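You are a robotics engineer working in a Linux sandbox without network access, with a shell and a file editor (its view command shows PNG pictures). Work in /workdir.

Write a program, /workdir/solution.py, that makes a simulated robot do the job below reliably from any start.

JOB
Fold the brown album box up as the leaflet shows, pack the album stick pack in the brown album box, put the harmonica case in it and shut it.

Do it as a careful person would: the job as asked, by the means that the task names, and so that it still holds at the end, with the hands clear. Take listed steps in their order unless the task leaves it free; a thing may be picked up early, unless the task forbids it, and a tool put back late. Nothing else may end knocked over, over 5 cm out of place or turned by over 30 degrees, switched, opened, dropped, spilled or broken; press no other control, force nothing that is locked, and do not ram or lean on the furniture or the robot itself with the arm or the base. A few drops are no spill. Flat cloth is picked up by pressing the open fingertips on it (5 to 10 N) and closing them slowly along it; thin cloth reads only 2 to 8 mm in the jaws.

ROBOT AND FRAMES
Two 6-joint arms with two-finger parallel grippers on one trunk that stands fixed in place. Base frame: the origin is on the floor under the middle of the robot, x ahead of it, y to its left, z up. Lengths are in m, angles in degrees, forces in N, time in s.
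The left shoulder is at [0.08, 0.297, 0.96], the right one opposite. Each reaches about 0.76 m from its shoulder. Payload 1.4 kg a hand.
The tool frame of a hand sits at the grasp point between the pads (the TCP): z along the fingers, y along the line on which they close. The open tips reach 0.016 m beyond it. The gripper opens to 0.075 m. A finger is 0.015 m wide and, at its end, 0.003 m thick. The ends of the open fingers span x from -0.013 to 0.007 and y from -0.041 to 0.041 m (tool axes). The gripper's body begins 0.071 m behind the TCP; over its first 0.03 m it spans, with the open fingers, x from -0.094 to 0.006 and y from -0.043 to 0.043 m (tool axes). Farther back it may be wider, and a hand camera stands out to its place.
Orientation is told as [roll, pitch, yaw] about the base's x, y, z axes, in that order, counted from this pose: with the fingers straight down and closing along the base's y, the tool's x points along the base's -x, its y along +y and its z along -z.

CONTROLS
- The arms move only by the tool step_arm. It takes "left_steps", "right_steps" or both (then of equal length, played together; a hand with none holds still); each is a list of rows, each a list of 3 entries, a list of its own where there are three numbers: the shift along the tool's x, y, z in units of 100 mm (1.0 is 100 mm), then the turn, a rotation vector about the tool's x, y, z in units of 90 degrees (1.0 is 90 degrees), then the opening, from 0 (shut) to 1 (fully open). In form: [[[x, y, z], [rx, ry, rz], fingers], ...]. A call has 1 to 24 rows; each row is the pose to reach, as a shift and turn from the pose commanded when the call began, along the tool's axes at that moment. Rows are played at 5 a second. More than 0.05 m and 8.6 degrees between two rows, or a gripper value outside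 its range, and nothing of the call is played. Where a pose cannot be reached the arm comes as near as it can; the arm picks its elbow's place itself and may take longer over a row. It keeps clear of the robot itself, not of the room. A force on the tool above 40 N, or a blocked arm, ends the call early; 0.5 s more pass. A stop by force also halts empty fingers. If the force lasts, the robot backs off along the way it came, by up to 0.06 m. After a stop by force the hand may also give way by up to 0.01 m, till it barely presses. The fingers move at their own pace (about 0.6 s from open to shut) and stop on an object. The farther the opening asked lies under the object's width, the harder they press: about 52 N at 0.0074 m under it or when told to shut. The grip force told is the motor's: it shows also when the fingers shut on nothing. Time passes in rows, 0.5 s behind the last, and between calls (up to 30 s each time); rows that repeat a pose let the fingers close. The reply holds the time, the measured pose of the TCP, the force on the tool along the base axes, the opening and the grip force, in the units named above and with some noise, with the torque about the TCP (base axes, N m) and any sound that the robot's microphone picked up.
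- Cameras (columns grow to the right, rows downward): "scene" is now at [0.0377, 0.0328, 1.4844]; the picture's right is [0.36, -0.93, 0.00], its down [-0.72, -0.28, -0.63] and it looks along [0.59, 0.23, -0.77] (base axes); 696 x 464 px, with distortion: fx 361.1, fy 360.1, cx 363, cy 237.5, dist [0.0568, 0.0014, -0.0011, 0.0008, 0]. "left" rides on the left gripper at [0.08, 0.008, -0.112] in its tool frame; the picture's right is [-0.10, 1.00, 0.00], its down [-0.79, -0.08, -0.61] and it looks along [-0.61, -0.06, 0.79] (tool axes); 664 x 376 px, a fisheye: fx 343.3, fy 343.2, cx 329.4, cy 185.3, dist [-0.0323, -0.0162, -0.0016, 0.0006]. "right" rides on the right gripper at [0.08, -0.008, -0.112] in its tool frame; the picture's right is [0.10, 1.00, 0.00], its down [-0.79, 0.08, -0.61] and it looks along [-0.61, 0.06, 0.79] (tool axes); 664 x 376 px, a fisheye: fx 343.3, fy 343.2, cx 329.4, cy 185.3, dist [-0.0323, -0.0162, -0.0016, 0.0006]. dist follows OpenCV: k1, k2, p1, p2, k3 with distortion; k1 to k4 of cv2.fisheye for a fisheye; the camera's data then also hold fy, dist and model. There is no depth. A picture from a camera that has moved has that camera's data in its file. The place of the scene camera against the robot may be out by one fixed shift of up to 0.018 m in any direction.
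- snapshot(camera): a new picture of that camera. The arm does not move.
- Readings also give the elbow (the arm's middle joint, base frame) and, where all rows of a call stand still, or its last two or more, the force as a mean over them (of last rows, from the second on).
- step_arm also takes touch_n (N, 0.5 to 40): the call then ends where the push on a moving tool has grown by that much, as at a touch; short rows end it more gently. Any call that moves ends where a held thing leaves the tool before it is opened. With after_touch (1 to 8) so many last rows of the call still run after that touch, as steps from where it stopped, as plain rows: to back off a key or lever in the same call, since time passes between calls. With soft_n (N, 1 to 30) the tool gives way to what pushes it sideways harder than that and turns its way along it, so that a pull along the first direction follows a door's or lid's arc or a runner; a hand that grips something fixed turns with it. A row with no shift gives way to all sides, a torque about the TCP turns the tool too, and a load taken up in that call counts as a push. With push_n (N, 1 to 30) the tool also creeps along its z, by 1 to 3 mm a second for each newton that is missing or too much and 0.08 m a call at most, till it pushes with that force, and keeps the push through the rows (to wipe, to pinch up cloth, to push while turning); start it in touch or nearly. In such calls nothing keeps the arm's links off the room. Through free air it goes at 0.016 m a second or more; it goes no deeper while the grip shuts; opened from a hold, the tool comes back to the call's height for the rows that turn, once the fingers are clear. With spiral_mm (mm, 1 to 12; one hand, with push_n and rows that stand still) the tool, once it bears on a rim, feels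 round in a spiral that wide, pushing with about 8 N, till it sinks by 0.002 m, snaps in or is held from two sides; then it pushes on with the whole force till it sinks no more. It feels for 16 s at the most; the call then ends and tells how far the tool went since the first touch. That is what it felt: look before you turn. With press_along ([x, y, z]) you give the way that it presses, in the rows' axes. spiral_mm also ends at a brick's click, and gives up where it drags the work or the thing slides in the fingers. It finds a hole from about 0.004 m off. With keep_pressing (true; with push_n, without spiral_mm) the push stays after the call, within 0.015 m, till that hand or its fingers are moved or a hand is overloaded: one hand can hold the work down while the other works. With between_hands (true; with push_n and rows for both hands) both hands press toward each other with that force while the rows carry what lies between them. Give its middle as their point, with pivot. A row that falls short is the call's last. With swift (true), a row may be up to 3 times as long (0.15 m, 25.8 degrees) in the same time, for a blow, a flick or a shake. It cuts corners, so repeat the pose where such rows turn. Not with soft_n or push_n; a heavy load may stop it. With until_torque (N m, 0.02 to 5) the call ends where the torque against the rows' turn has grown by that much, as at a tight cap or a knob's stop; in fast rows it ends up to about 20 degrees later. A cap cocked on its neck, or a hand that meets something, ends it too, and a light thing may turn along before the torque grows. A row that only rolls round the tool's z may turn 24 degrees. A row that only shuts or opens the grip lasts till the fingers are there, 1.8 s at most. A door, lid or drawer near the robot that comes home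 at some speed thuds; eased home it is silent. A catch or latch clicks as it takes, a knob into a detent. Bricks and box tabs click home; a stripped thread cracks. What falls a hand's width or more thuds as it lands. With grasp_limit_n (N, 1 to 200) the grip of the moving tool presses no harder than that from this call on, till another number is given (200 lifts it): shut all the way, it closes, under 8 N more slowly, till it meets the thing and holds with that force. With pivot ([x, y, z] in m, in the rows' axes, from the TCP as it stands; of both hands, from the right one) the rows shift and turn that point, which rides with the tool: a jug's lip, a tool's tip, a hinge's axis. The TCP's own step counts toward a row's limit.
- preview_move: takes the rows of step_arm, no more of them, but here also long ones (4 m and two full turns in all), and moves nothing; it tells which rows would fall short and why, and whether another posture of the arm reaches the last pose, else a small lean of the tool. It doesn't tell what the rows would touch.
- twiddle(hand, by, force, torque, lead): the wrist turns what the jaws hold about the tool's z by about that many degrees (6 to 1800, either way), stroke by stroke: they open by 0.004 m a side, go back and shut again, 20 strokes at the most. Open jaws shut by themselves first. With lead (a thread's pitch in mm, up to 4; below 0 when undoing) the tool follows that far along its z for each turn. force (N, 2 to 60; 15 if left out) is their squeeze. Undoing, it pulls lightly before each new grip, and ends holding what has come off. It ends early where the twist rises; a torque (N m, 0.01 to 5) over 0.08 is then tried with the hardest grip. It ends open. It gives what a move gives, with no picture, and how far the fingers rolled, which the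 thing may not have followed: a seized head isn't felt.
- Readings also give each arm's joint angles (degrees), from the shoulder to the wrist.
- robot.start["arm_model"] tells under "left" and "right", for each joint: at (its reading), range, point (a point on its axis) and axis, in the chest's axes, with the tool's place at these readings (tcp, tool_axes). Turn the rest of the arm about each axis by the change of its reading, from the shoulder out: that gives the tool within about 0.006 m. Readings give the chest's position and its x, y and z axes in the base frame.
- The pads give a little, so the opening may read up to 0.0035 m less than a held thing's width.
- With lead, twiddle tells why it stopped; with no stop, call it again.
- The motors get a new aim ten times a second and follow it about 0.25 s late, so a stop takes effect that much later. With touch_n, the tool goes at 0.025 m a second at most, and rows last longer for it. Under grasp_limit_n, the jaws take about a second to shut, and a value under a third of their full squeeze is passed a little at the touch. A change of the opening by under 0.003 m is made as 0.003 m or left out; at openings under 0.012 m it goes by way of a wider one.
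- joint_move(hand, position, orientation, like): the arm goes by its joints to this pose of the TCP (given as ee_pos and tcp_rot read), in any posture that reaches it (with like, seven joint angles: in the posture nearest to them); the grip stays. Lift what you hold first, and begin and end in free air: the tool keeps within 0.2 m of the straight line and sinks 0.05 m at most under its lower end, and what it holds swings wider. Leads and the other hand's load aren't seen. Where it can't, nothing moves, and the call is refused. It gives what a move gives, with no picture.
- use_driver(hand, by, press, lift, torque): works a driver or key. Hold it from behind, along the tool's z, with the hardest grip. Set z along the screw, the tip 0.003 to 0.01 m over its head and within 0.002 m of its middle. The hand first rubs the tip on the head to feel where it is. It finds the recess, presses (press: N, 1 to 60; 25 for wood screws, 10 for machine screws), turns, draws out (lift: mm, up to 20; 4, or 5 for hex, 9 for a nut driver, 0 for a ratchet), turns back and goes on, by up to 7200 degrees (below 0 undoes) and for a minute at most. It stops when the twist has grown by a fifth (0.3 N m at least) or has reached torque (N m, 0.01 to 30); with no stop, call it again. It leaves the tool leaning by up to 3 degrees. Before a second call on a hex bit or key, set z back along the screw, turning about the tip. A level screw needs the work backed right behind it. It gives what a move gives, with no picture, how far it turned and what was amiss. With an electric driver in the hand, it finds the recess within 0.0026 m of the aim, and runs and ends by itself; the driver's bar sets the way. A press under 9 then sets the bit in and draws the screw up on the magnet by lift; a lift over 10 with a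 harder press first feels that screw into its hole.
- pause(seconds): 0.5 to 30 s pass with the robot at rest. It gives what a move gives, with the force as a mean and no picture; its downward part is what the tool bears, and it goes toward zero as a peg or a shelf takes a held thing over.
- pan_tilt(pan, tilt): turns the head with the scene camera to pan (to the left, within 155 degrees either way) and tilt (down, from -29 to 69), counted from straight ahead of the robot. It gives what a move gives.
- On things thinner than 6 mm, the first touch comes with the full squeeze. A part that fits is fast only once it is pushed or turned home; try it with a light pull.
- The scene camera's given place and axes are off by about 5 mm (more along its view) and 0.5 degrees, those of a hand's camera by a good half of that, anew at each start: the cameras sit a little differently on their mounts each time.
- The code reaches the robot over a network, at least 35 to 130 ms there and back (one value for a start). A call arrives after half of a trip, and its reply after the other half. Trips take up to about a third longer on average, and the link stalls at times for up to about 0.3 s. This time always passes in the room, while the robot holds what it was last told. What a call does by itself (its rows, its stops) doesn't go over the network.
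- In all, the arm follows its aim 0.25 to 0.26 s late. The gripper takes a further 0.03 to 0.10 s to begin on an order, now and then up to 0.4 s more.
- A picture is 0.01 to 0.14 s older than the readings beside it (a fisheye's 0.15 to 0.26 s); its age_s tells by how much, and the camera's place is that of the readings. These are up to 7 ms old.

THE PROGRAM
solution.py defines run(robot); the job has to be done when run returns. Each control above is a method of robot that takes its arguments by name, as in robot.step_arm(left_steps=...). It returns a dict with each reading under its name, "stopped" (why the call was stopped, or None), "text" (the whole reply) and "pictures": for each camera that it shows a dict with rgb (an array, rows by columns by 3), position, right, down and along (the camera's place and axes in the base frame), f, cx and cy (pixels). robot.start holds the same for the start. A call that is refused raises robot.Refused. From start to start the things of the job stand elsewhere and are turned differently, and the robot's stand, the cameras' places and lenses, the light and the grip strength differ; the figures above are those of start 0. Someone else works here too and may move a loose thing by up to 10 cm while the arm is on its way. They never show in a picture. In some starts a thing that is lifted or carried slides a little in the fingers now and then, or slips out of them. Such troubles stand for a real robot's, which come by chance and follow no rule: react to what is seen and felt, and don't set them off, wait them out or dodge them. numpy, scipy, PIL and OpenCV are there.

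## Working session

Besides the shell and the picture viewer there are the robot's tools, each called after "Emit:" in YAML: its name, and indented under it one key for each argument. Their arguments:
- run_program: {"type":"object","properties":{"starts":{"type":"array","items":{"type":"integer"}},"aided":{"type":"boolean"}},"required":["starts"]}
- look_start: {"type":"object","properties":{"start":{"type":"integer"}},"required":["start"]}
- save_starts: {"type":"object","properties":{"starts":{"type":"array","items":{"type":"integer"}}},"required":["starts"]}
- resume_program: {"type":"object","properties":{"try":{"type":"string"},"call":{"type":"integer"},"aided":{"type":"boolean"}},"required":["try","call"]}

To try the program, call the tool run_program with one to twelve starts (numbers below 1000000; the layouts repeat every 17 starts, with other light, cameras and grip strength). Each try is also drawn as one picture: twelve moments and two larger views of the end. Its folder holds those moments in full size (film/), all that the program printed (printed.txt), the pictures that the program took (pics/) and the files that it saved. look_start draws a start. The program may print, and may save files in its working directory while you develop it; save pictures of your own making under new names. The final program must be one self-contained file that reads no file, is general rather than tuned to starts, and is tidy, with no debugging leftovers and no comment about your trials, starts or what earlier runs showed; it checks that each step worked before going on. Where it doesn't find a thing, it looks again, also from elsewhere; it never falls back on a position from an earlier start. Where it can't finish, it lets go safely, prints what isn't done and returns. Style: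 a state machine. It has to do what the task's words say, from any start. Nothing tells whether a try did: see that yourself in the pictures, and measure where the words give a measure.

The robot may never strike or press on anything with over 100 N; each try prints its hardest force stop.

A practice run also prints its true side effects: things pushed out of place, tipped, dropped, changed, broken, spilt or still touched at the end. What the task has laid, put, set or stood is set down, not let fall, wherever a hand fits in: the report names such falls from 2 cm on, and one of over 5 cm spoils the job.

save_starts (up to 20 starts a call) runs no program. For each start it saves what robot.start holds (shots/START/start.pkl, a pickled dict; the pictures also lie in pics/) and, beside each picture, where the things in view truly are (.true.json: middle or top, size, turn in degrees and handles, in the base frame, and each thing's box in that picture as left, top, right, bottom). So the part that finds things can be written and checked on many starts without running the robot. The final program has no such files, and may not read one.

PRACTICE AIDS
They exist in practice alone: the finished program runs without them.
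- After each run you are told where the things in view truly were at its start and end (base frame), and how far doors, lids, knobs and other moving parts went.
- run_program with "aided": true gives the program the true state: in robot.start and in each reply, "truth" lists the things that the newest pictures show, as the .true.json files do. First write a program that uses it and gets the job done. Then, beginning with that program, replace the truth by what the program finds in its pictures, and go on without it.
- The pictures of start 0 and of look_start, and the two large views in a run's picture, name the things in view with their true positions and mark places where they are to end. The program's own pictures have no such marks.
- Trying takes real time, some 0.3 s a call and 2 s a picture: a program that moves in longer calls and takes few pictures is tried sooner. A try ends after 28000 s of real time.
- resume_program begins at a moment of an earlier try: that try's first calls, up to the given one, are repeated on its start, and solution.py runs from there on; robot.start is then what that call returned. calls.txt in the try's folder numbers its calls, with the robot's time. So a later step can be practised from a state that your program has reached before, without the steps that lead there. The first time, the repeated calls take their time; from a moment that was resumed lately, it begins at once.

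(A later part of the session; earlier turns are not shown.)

View /workdir/runs/077_start33/film.png

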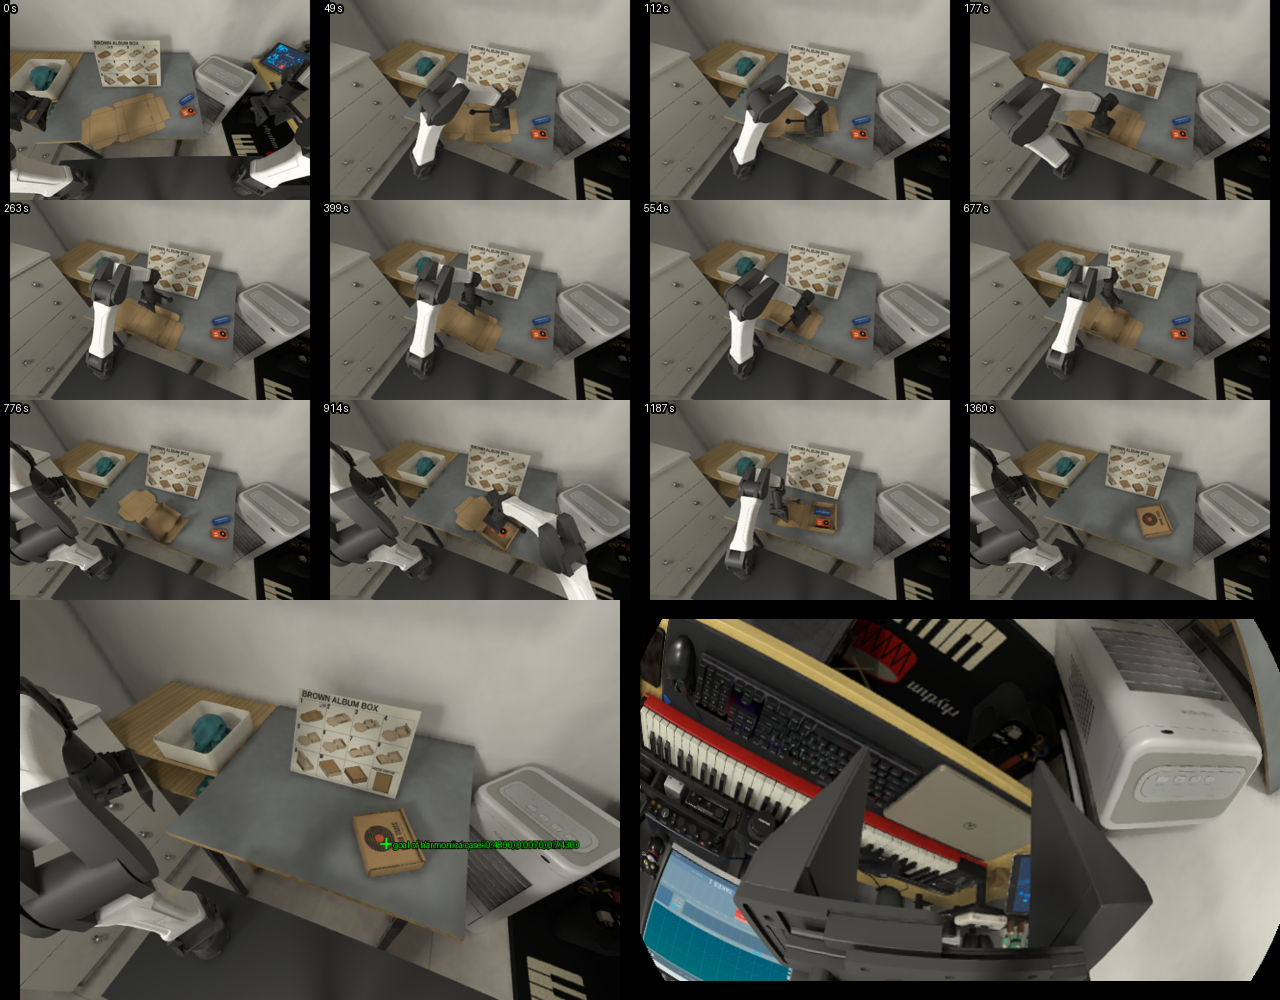

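```bash
cd /workdir/dev; grep -E '^ *(109|154) ' ../runs/077_start33/calls.txt | cut -c1-400; cat ck.py; cat > t.py <<'EOF'
from ck import *
import lib,re,glob
from lib import *
def off(job,hand,pose):
    arm=job.arms[hand]; q,load=arm.motor_angles(pose); a=forward(hand,q); b=forward(hand,q-load/STIFFNESS)
    return '%.0fmm %.1fdeg dq%s'%(np.linalg.norm(a[0]-b[0])*1e3,np.linalg.norm(rotvec(a[1].T@b[1])),(load/STIFFNESS).round(1))
job=load('/workdir/runs/077_start33/ck0136.bin')
if isinstance(job,tuple): job=job[0]
for s in (28,29,30,31,32,33,34,35,40,41):
    seen=set()
    for l in open(f'/workdir/runs/077_start{s}/log.txt'):
        m=re.match(r"ROOM \[\('(.)', '((?:side|wing) .|flap)', (-?\d+), (-?\d+), (-?\d+)\)\] '\d+'\) \[(.*)\]",l)
        if m and m.group(2) not in seen:
            seen.add(m.group(2)); box=np.array(m.group(6).split(),float); f=Folder(CARD.frames(box,{}),m.group(2),*map(int,m.groups()[2:5])); h='left' if m.group(1)=='l' else 'right'
            if m.group(2)[0]=='s': print(s,m.group(1),m.group(2),box,off(job,h,f.heel(38,f.top,35,press=17)),'|',off(job,h,f.heel(24,-2.6,75,press=25,inward=5,twist=.22)))
EOF
python3 t.py
```

```text
109 219.2 s step_arm
154 289.6 s step_arm
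import sys; sys.path.insert(0,'/workdir/dev')
from lib import *
import glob
def load(path):
    t,p,b=pickle.load(open(path,'rb'))
    class Loader(pickle.Unpickler):
        def persistent_load(self,k): return None if k in('ROBOT','REPLY','NONE') else globals()[k]
    old=Loader(io.BytesIO(zlib.decompress(b))).load()[0]
    job=Job.__new__(Job); i=Bench.__init__; Bench.__init__=lambda *a:None; job.__init__(None); Bench.__init__=i
    vars(job).update({k:v for k,v in vars(old).items() if k!='steps'}); job.planner=Planner(job.site,job.belief.box); return job
28 l side R [390.2 168.1  60.5] 46mm 7.3deg dq[-0.  -4.1 -1.9  3.4 -6.8  2. ] | 61mm 4.7deg dq[ 1.3 -6.6 -3.3  5.6 -1.8  0.9]
28 l side L [360.  199.3  24.6] 43mm 6.9deg dq[-0.  -3.4 -1.1 10.   2.2 -2. ] | 27mm 2.7deg dq[-0.9 -4.4 -1.8  6.3 -2.6 -1. ]
29 l side R [347.8 126.8  41.1] 47mm 8.2deg dq[-0.  -4.  -1.9  1.7 -7.2  2. ] | 62mm 5.7deg dq[ 1.1 -6.6 -3.4  5.  -2.7  0.9]
29 l side L [359.1 159.3  35. ] 43mm 6.1deg dq[-0.  -3.7 -1.4  8.5  4.  -2. ] | 39mm 1.7deg dq[-1.1 -5.3 -2.3  6.4 -1.1 -1. ]
30 l side L [398.8 232.5  37.3] 44mm 6.7deg dq[-0.  -3.5 -1.2  9.8  2.5 -2. ] | 30mm 2.5deg dq[-0.9 -4.6 -1.9  6.4 -2.5 -1. ]
30 l side R [339.6 198.1  25.8] 57mm 11.0deg dq[-0.  -3.8 -2.1 -2.7 -7.4  2. ] | 67mm 8.4deg dq[ 0.8 -6.6 -3.7  3.3 -4.5  0.9]
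31 l side L [429.7  84.6  43.4] 55mm 5.6deg dq[-0.  -4.8 -1.9  7.1  5.2 -2. ] | 65mm 3.9deg dq[-1.5 -7.  -3.2  6.4 -0.4 -1. ]
31 l side R [440.1  93.1  44.1] 74mm 11.8deg dq[-0.  -5.2 -2.8 -2.3 -6.6  1.9] | 97mm 12.7deg dq[ 1.5 -8.3 -4.4  0.1 -0.6  0.2]
32 l side L [421.2  70.3  44.2] 55mm 5.8deg dq[-0.  -4.8 -2.   6.7  5.5 -2. ] | 67mm 4.1deg dq[-1.5 -7.1 -3.2  6.3 -0.1 -1. ]
32 l side R [380.8  99.1  38.5] 56mm 8.9deg dq[-0.  -4.5 -2.2  1.4 -7.3  2. ] | 75mm 6.7deg dq[ 1.3 -7.4 -3.7  5.  -2.7  0.9]
33 l side L [448.2 157.8  18.5] 49mm 4.7deg dq[-0.  -4.5 -1.7  8.2  3.3 -2. ] | 54mm 7.4deg dq[-1.  -5.8 -2.7  1.3 -1.6 -0.3]
33 l side R [399.  239.4  -5.3] 96mm 17.7deg dq[-0.  -4.6 -2.9 -9.6  4.1 -2. ] | 98mm 14.7deg dq[ 0.1 -7.9 -4.5 -0.6  6.5 -1. ]
34 l side L [432.4 224.6  40.1] 47mm 6.0deg dq[-0.  -4.  -1.4  9.6  2.8 -2. ] | 39mm 2.7deg dq[-1.1 -5.3 -2.2  6.4 -2.4 -1. ]
34 l side R [360.4 178.   28.5] 58mm 10.8deg dq[-0.  -4.  -2.2 -2.  -7.4  2. ] | 72mm 8.3deg dq[ 0.9 -7.  -3.7  3.6 -4.2  0.9]
35 l side R [486.9  74.7  52. ] 94mm 15.3deg dq[-0.  -5.7 -3.2 -5.6 -5.8  1.6] | 127mm 19.7deg dq[ 1.7 -8.9 -5.  -5.7  1.3 -0.5]
35 l side L [399.7 278.8  22.3] 46mm 7.5deg dq[-0.  -3.3 -1.  11.  -0.2 -2. ] | 24mm 4.7deg dq[-0.5 -3.8 -1.3  5.4 -4.7 -1. ]
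40 l side L [454.1 149.5  -7.1] 51mm 6.3deg dq[-0.  -4.1 -1.4  9.7  4.3  2. ] | 48mm 9.0deg dq[-0.3 -4.9 -1.9  0.6  6.4  1. ]
40 l side R [398.1 219.3  -1.4] 99mm 18.3deg dq[ -0.   -4.6  -3.  -10.2   3.4  -2. ] | 100mm 15.4deg dq[ 0.3 -8.  -4.6 -1.2  6.5 -1. ]
41 l side R [432.  162.9  16.8] 106mm 19.0deg dq[ -0.   -5.1  -3.2 -10.3  -2.3   1.6] | 112mm 17.2deg dq[ 0.9 -8.6 -4.9 -3.6  2.3 -0.5]
41 l side L [438.2 298.7 -24.7] 51mm 6.6deg dq[-0.  -3.9 -1.2 11.   0.1  2. ] | 34mm 5.0deg dq[ 0.6 -4.7 -1.7  5.5  4.9  1. ]
```

```bash
cd /workdir/runs; grep -E 'blocked' 077_start{30,35,40,41}/log.txt | sed 's/077_start//; s/.log.txt//' | cut -c1-250 | head; for s in 40 41; do echo "## $s"; sed -n '/== sides 0/,/== ears 0/p' 077_start$s/log.txt | grep -E 'ROOM|LOOK|iron.*th(2[5-9]|3)|lift.*th(2[5-9]|3)' | cut -c1-120 | head -40; done; grep -h -B3 -A3 'blocked' 077_start33/printed.txt | head; grep -c blocked 07[0-6]*/log.txt | grep -v ':0'
```

```text
41:31 lift L B(-12,4) A(37,31) th29 w55 sR=15 STOP stopped in row 4 (left hand): the arm was blocked (hand on something outside); t
41:43 lift L B(-17,4) A(28,29) th29 w52 sR=24 box(410,160,16) STOP stopped in row 4 (left hand): the arm was blocked (hand on something outside); t
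41:90 iron L B(-31,13) A(-10,26) th33 w25 sR=108 box(393,219,-2) STOP stopped in row 6 (left hand): the arm was blocked (hand on something outside); t
## 40
ROOM [('l', 'side L', 25, 1, 0)] '10') [454.1 149.5  -7.1]
24 LOOK l ok 0.98 dbox[-6.8  0.4 -0.3]
31 lift L B(-11,1) A(37,28) th29 w55 sL=8 box(463,150,-7)
32 lift L B(-11,3) A(54,40) th30 w74
35 LOOK l ok 0.96 dbox[-7.4 -0.3 -0.6] sL=7/8
ROOM [('l', 'side L', 25, 1, 0)] '11') [455.2 149.   -7.5]
42 lift L B(-7,2) A(38,27) th29 w52 g3 sL=41 box(464,150,-7)
43 lift L B(-5,3) A(59,41) th31 w74 sL=19
46 LOOK l ok 0.96 dbox[-7.7 -0.4 -0.6] sL=17/19
ROOM [('l', 'side L', 0, 1, 0)] '13') [458.3 149.3  -7.5]
56 LOOK l ok 0.92 dbox[-7.3  0.3 -0.5] sL=21/20
ROOM [('l', 'side L', 0, 1, 0)] '11') [464.5 147.5  -7.5]
66 LOOK l ok 0.95 dbox[-7.9 -0.2 -0.5] sL=51/51
ROOM [('l', 'side L', 0, 1, 0)] '8') [477.1 142.1  -7.5]
71 iron L B(-27,1) A(1,16) th28 w32 sL=109
72 iron L B(-22,2) A(-5,12) th30 w20 g3 sL=120
76 LOOK l ok 0.92 dbox[-7.5 -0.3 -0.5] sL=70/70
ROOM [('l', 'side L', 0, 1, 0)] '8') [475.5 142.6  -7.6]
81 iron L B(-39,2) A(-9,18) th29 w34 sL=122
82 iron L B(-29,2) A(-11,13) th32 w21 g3 sL=135
86 LOOK l ok 0.84 dbox[-6.5  0.1 -0.4] sL=79/80
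ROOM [('l', 'side L', 0, 1, 0)] '9') [475.1 143.2  -7.6]
90 iron L B(-46,1) A(-1,23) th27 w50 sL=108
91 iron L B(-43,2) A(-14,18) th29 w33 sL=134
92 iron L B(-19,3) A(-9,10) th35 w12 g6 beL=-5 feL=-5 sL=138
96 LOOK l ok 0.87 dbox[-8.1 -0.3 -0.7] sL=82/82
100 LOOK l ok 0.95 dbox[-7.1  0.5 -0.5]
107 LOOK l ok 0.87 dbox[-4.4 -0.2 -0.4]
ROOM [('l', 'side R', 0, -1, 0)] '22') [398.1 219.3  -1.4]
110 LOOK l ok 0.91 dbox[-3.6  0.7 -0.2]
117 lift L B(-25,-1) A(25,25) th27 w57
118 lift L B(-23,2) A(42,38) th29 w74 box(399,221,-1)
121 LOOK l ok 0.91 dbox[-2.4  0.2 -0.1] sR=4/3
ROOM [('l', 'side R', 0, -1, 0)] '22') [395.7 220.8  -1.5]
128 lift L B(-20,-1) A(31,26) th28 w58 sR=7 box(395,222,-1)
129 lift L B(-18,2) A(47,40) th30 w75 box(393,222,-1)
132 LOOK l ok 0.91 dbox[-2.6 -0.  -0.1] sR=7/7
ROOM [('l', 'side R', 0, -1, 0)] '24') [388.8 222.3  -1.7]
139 lift L B(-22,-1) A(27,25) th28 w56 sR=41 box(384,224,-2)
140 lift L B(-21,2) A(44,38) th29 w75 sR=20 box(382,224,-2)
## 41
ROOM [('l', 'side R', 0, 1, -20)] '14') [432.  162.9  16.8]
24 LOOK l ok 0.90 dbox[ 0.5  0.4 -0.1]
31 lift L B(-12,4) A(37,31) th29 w55 sR=15 STOP stopped in row 4 (left hand): the arm was blocked (hand on something out
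33 lift L B(-24,2) A(42,36) th28 w74 box(426,162,16)
36 LOOK l ok 0.85 dbox[-0.4  2.2  0.6] sR=14/15
ROOM [('l', 'side R', 0, 1, -20)] '14') [422.2 164.1  16.7]
43 lift L B(-17,4) A(28,29) th29 w52 sR=24 box(410,160,16) STOP stopped in row 4 (left hand): the arm was blocked (hand 
45 lift L B(-28,1) A(38,36) th28 w75 box(406,159,15)
48 LOOK l ok 0.96 dbox[0.8 2.  0.1] sR=24/24
ROOM [('l', 'side R', 0, 1, -10)] '18') [403.6 161.   15.1]
58 LOOK l ok 0.89 dbox[-0.5  3.7  0.6] sR=55/54
ROOM [('l', 'side R', 0, 1, -10)] '19') [392.5 160.2  14.2]
64 iron L B(-36,1) A(-2,19) th28 w38 sR=111
65 iron L B(-33,1) A(-12,13) th29 w24 g2 sR=127 box(391,157,13)
69 LOOK l ok 0.85 dbox[1.3 1.1 0.1] sR=74/74
72 LOOK l ok 0.72 dbox[0.9 1.2 0.1]
79 LOOK l FAIL 0.58 dbox[-2.4  3.4 -0.2]
81 LOOK l ok 0.68 dbox[-1.5  0.8 -0.1] sR=74/74
ROOM [('l', 'side R', 0, -1, 0)] '21') [401.  217.4  -1.2]
84 LOOK l ok 0.89 dbox[-0.8  2.3  0.3]
89 iron L B(-54,0) A(-19,19) th28 w39 sR=132
90 iron L B(-31,13) A(-10,26) th33 w25 sR=108 box(393,219,-2) STOP stopped in row 6 (left hand): the arm was blocked (ha
95 LOOK l ok 0.79 dbox[-1.   2.1  0.3] sR=78/78
ROOM [('l', 'side R', 0, -1, 0)] '25') [381.4 222.8  -2.1]
99 iron L B(-62,1) A(-4,29) th26 w65 sR=104
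100 iron L B(-61,0) A(-24,20) th28 w42 sR=135
105 LOOK l ok 0.82 dbox[-0.9  1.3  0.2] sR=82/83
108 LOOK l ok 0.88 dbox[-1.1  2.9  0.5]
115 LOOK l ok 0.91 dbox[-0.2  2.9  0.3]
ROOM [('l', 'side L', 25, 1, 0)] '17') [438.2 298.7 -24.7]
117 LOOK l ok 0.95 dbox[ 0.6  3.9 -0.1]
124 lift L B(-15,2) A(39,31) th28 w61 g6 sL=42
125 lift L B(-14,2) A(51,39) th30 w75 sL=16 box(441,295,-25)
128 LOOK l ok 0.94 dbox[-0.1  4.3 -0.1] sL=16/16
ROOM [('l', 'side L', 25, 1, -10)] '17') [441.2 299.6 -25. ]
138 LOOK l ok 0.95 dbox[ 0.5  4.1 -0.1] sL=52/53
ROOM [('l', 'side L', 0, 1, 0)] '18') [453.2 298.3 -25.1]
143 iron L B(-25,2) A(2,16) th29 w31 sL=111
144 iron L B(-20,2) A(-4,11) th30 w19 g3 sL=126
148 LOOK l ok 0.95 dbox[ 0.8  3.2 -0. ] sL=72/73
073_start10/log.txt:2
073_start9/log.txt:1
076_start21/log.txt:1
076_start23/log.txt:3
076_start24/log.txt:4
```

```bash
cd /workdir/dev; cat > e1.py <<'EOF'
from ed import *
cut('55_strokes.py', '    OVER = ((2, 83', '    def __init__(self, frames, along, flip, lean):', '''    OVER = ((-11, 83, -31, 68, 3, 0), (-23, 79, -31, 68, 5, 2), (-32, 72, -31, 68, 4.5, 3.5))
    ASTRIDE = (-38, 68, -31, 47, 4.5, 4.5)
    DOWN = ((-43, 57, -21, 48, 3.5, 6), (-43, 48, -13, 46, 3.5, 7), (-39, 40, -8, 40, 3.5, 9), (-32, 31, -3, 33, 3, 10),
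            (-30, 18, 0, 30, 3, 10), (-27, 7, 0, 27, 3, 8))

''')
edit('55_strokes.py', ('(self.OVER[2], self.DOWN[1], self.DOWN[-1])', '(self.ASTRIDE, self.DOWN[1], self.DOWN[-1])'),
('''        self.origin = self.origin + (holder.here().at - taken) * (1, 1, 0)
''', '''        self.origin = self.origin + (holder.here().at - taken) * (1, 1, 0)
        holder.glide(hold.pose(0, press=14))
        arm.lead = np.zeros(3)
        shut, opened = self.tip(last, -20, inward=1), self.station(8, 85, -31, 68, 1, 0)
        arm.glide(*[shut.towards(opened, k) for k in np.linspace(0, 1, 9)[1:]])
'''))
cut('55_strokes.py', '    def bend_over(self, arm):', '    def pinch(self, gap):', '''    def come_up(self, arm, height):
        """Brings the open hand up to a front that is half raised already."""
        arm.glide(self.station(110, 100, -31, 68, 0, 0), self.station(100, 62, -31, 68, 0, 0),
                  self.station(50, 68, -31, 68, 0, 0))
        arm.glide(self.station(15, height, -31, 68, 0.7, 0), speed=0.04)

    def bend_over(self, arm, firmness):
        """Takes the inner wall over the ears, leaning harder where it holds back; tells whether it was felt to go."""
        for out, up, tilt, gap, inward, press in self.OVER:
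            for extra in range(5):
                arm.glide(self.station(out, up, tilt, gap, inward * firmness + extra, press * firmness), speed=0.04)
                short = self.inner_tip(arm)[0] - out
                if short < 7:
                    break
            if abs(short) > 17:
                return False
        return True

    def roll_down(self, arm, fresh):
        """Takes the inner wall down into the box, pressing harder where it holds back; tells whether it went."""
        arm.glide(self.station(*self.ASTRIDE), dwell=2, speed=0.03)
        if fresh and self.inner_tip(arm)[1] < 55:
            return False
        stuck = 0
        for out, up, tilt, gap, inward, press in self.DOWN:
            for extra in range(4):
                arm.glide(self.station(out, up, tilt, gap - 2 * extra, inward, press + 3 * extra), speed=0.04)
                if self.inner_tip(arm)[1] < up + 7:
                    stuck = 0
                    break
            else:
                stuck += 1
            if stuck > 1:
                break
        return not stuck

    def roll(self, arm, holder, hold, front, bend):
        """Rolls the wall into the box from these angles of its foot and its top; tells whether it is pinched there."""
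        if front < 40:
            self.raise_wall(arm, holder, hold)
        else:
            holder.glide(hold.pose(0, press=14))
            self.come_up(arm, 80 if bend < 60 else 68)
        return (bend >= 60 or self.bend_over(arm, np.interp(bend, (8, 20), (1, 0.5)))) \\
            and self.roll_down(arm, bend < 15) and self.clamp(arm)

''')
edit('55_strokes.py', ('''        return self.pose((-2, 50 + up), 0, -40, 0, press=press, inward=press / 4)
''', '''        return self.pose((-5, 50 + up), 0, -40, 0, press=press, inward=press / 4)

    def hold_down(self, arm):
        """Sets the shut fingertips on the front wall's top, and only then presses."""
        arm.glide(self.hold(40))
        arm.rig.follow({arm: self.hold(12)}, 0.008)
        arm.glide(self.hold(-2), speed=0.02, dwell=1)
        arm.glide(self.hold(press=14))
        arm.lead = np.zeros(3)
'''))
edit('70_job.py', ('''        arm.glide(tucker.hold(40), tucker.hold(10))
        arm.glide(tucker.hold(press=14), speed=0.02)
''', '''        tucker.hold_down(arm)
'''),
('''        planned, begun = roller.origin, self.angle("front") > 45 and self.angle("top") > 25
        if not begun:
            roller.raise_wall(arm, holder, hold)
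        holder.glide(hold.pose(0, press=14))
        if not ((roller.come_astride if begun else roller.bend_over)(arm) and roller.roll_down(arm) and roller.clamp(arm)):
            raise Setback
''', '''        planned = roller.origin
        if not roller.roll(arm, holder, hold, self.angle("front"), self.angle("top") + self.angle("inner")):
            raise Setback
'''))
cut('70_job.py', '    def seam(self, attempt):', '        if self.angle("front") < 84:', '''    def seam(self, attempt):
        clicked = self.rig.clicks >= 2
        if not clicked:
            self.park_both()
        guesses = [((80, 89, 92), (83, 90, 96))] * bool(self.pressings) + [
            ((0, 3, 30), (0, 1, 10)), ((30, 50, 80), (0, 10, 25)), ((45, 60, 85), (25, 50, 80))]
        self.tell_apart(self.arms["right"] if clicked else None,
                        [dict(front=front, top=roll, inner=roll, back=(0, 6, 20)) for front, roll in guesses[::clicked or -1]])
''')
edit('70_job.py', ('''        if self.angle("front") < 84:''', '''        if self.angle("front") < 84 or self.angle("top") + self.angle("inner") < 160:'''),
('''            if self.angle(crease) < least and self.goals.get(crease, 0) < 180:
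''', '''            if (self.angle(crease) < least or crease in self.unsure) and self.goals.get(crease, 0) < 180:
'''),
('''                goal = min(self.goals.get(crease, overbend), 166)
''', '''                if self.angle(crease) >= least:
                    return "ears"
                goal = min(self.goals.get(crease, overbend), 166)
'''),
('''        return self.angle(crease) >= least - 3 * self.ironed[crease]''', '''        return self.angle(crease) >= least - 3 * self.ironed[crease] and crease not in self.unsure'''),
('''            if self.site.room(puller.hand, [puller.pose(goals[i], up) for up in (0, 50)])[0] > 4:
''', '''            way = [puller.pose(place) for place in np.linspace(start, goals[i], 8)[1:]]
            if self.site.room(puller.hand, [puller.pose(goals[i], up) for up in (0, 50)])[0] > 4 \\
                    and min(self.leeway(pose.tcp, pose.R, 0, item) for pose in way) > 8:
'''), ('np.argsort(-worth)[:40]', 'np.argsort(-worth)[:70]'))
edit('50_strokes.py', ('''gap / 1000, push=-EZ * press,
                    aim=max(gap - squeeze, 0) / 1000)

    def swing(self, arm, angle, goal):''', '''gap / 1000, push=-EZ * press,
                    twist=np.cross(self.out * 0.15, EZ * press), aim=max(gap - squeeze, 0) / 1000)

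    def swing(self, arm, angle, goal):
        """Swings the ear, and bears on the box's far end meanwhile, lest the box turn along."""'''),
('''        arm.glide(*[self.pose(a, 3, squeeze=3, press=3) for a in np.linspace(first, goal,''', '''        arm.glide(*[self.pose(a, 3, squeeze=3, press=3) for a in np.linspace(first, goal,'''))
edit('65_bench.py', ('''        found = locate(self.belief, self.rig.view(arm.hand), self.unsure, span, turn)
''', '''        view = self.rig.view(arm.hand)
        standing = {crease: (angle - 22, angle + 22) for crease, angle in self.belief.angles().items()
                    if angle > 30 and crease not in self.locked}
        found = locate(self.belief, view, self.unsure, span, turn) \\
            or doubting and locate(self.belief, view, {**standing, **self.unsure}, span, turn)
'''), ('''def glance(self, arm, span=0.03, turn=4):
        """Measures the card with a hand's camera where it is; tells whether it was found."""''',
'''def glance(self, arm, span=0.03, turn=4, doubting=False):
        """Measures the card with a hand's camera where it is, if need be doubting all creases; tells whether it was found."""'''),
('''            if self.glance(arm, span, turn):''', '''            if self.glance(arm, span, turn, up > 0):'''),
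('''            standing = {crease: (angle - 22, angle + 22) for crease, angle in self.belief.angles().items()
                        if angle > 30 and crease not in self.locked}
            self.unsure = {**standing, **self.unsure}
''', ''),
('''            raise Trouble("the box is not found as it should be")
        self.unsure = {}
        raise Setback''', '''            raise Trouble("the box is not found as it should be")
        raise Setback'''))
edit('35_find.py', ('''    tops = ndimage.maximum_filter1d(scores, 5)
''', '''    scores -= 5 * np.minimum(abs(np.array(states) - x)[:, belief.slot(crease)], 20)       # for want of a clear sign
    tops = ndimage.maximum_filter1d(scores, 5)
'''))
edit('40_arm.py', ('''        return q - belief.link_error(self.hand, q, 0, load), load
''', '''        load *= 15 / max(np.linalg.norm(load / STIFFNESS @ axes), 15)       # a hand turned farther counts as blocked
        return q - belief.link_error(self.hand, q, 0, load), load
'''),
('''    def plan(self, way, speed, spin):''', '''    def row(self, q, opening):
        return (*forward(self.hand, np.clip(q, JOINT_LOW, JOINT_HIGH))[:2], opening)

    def plan(self, way, speed, spin):'''),
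('''row = (*forward(self.hand, q + give)[:2], pose.aim)''', '''row = self.row(q + give, pose.aim)'''),
('''row = (*forward(self.hand, motors + self.drift * (self.friction(q) + Belief.PLAY))[:2], width)''', '''row = self.row(motors + self.drift * (self.friction(q) + Belief.PLAY), width)'''))
EOF
python3 e1.py && ./mk.sh && python3 - <<'EOF'
import pickle,numpy as np
d=pickle.load(open('/workdir/dev/scans/0.pkl','rb'))['start']
for j in d['arm_model']['left']['joints'] if isinstance(d['arm_model']['left'],dict) and 'joints' in d['arm_model']['left'] else d['arm_model']['left']: print(j['range'] if isinstance(j,dict) else j)
EOF
cat embed.py; grep -E '^== (front 0|lid 0|front 1)' ../runs/077_start{30,40,41,29,31,32,33}/log.txt | cut -c1-70; grep -n '^== ears' ../runs/077_start29/log.txt | cut -c1-60
```

```text
at
range
point
axis
slides
tcp
tool_axes
"""embed.py RUN:CALL ... -> st.py with the checkpoints"""
import sys,glob,base64,pickle
o=''
for a in sys.argv[1:]:
    r,c=a.split(':'); run=sorted(glob.glob('/workdir/runs/%s*'%r) if '_' not in r else glob.glob('/workdir/runs/%s'%r.replace('_','_start')))[-1]
    t,p,b=pickle.load(open(f'{run}/ck{int(c):04d}.bin','rb')); o+='CKS[(%r, %r)] = %r\n'%(t,float(p[0]),base64.b64encode(b)); print(run.split('/')[-1],c,len(b))
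open('/workdir/dev/st.py','w').write(o)
../runs/077_start30/log.txt:== front 0 call 233 t=535 beL=86 beR=90 fe
../runs/077_start30/log.txt:== front 1 call 286 t=636 
../runs/077_start40/log.txt:== front 0 call 364 t=782 beL=86 beR=89 fe
../runs/077_start40/log.txt:== front 1 call 409 t=867 
../runs/077_start41/log.txt:== front 0 call 232 t=525 beL=85 beR=88 fe
../runs/077_start41/log.txt:== front 1 call 278 t=612 
../runs/077_start29/log.txt:== front 0 call 190 t=415 beR=90 feL=83 fe
../runs/077_start29/log.txt:== lid 0 call 451 t=941 beL=48 beR=90 flap
../runs/077_start31/log.txt:== front 0 call 201 t=484 beL=86 beR=90 fe
../runs/077_start31/log.txt:== lid 0 call 416 t=912 back=2 beL=86 beR=
../runs/077_start32/log.txt:== front 0 call 223 t=493 beL=86 beR=89 fe
../runs/077_start32/log.txt:== lid 0 call 442 t=944 back=2 beL=86 beR=
../runs/077_start33/log.txt:== front 0 call 337 t=691 beL=86 beR=87 fe
../runs/077_start33/log.txt:== front 1 call 384 t=776 
../runs/077_start33/log.txt:== lid 0 call 620 t=1241 back=2 beL=86 beR
172:== ears 0 call 145 t=290 sL=84 sR=84
185:== ears 1 call 157 t=327 
210:== ears 2 call 179 t=381 
224:== ears 3 call 190 t=415 
272:== ears 4 call 233 t=494 
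306:== ears 5 call 264 t=575 
```

```bash
cd /workdir/dev; ls; wc -l src/*.py dbg.py; ls /workdir/runs | tail -15
```

```text
base0.py
base1.py
cal1.py
cal2.py
cal3.py
ck.py
dbg.py
e1.py
e2.py
e3.py
e4.py
e5.py
e6.py
ed.py
embed.py
f1.py
f1t.py
f2.py
f3.py
fing.py
fl
geo.py
iv.py
last
lay.py
lg
lib.py
maps.py
mk.sh
mock.py
mockall.sh
mont.py
o.py
old
p1.py
pinch.py
r1.py
r2.py
r3.py
r4.py
r5.py
scans
src
src_bak_0630
src_bak_0720
st.py
t.py
t_col.py
t_col2.py
t_col3.py
t_col4.py
t_item.py
t_scan.py
tools.py
tv.py
vis.py
vv.py
x1.py
x2.py
xp.py
   183 src/10_geom.py
   147 src/20_card.py
   309 src/30_est.py
   240 src/35_find.py
   223 src/40_arm.py
   225 src/50_strokes.py
   423 src/55_strokes.py
   216 src/60_plan.py
   208 src/65_bench.py
   404 src/70_job.py
   151 dbg.py
  2729 total
076_start22
076_start23
076_start24
076_start25
076_start27
077_start28
077_start29
077_start30
077_start31
077_start32
077_start33
077_start34
077_start35
077_start40
077_start41
```

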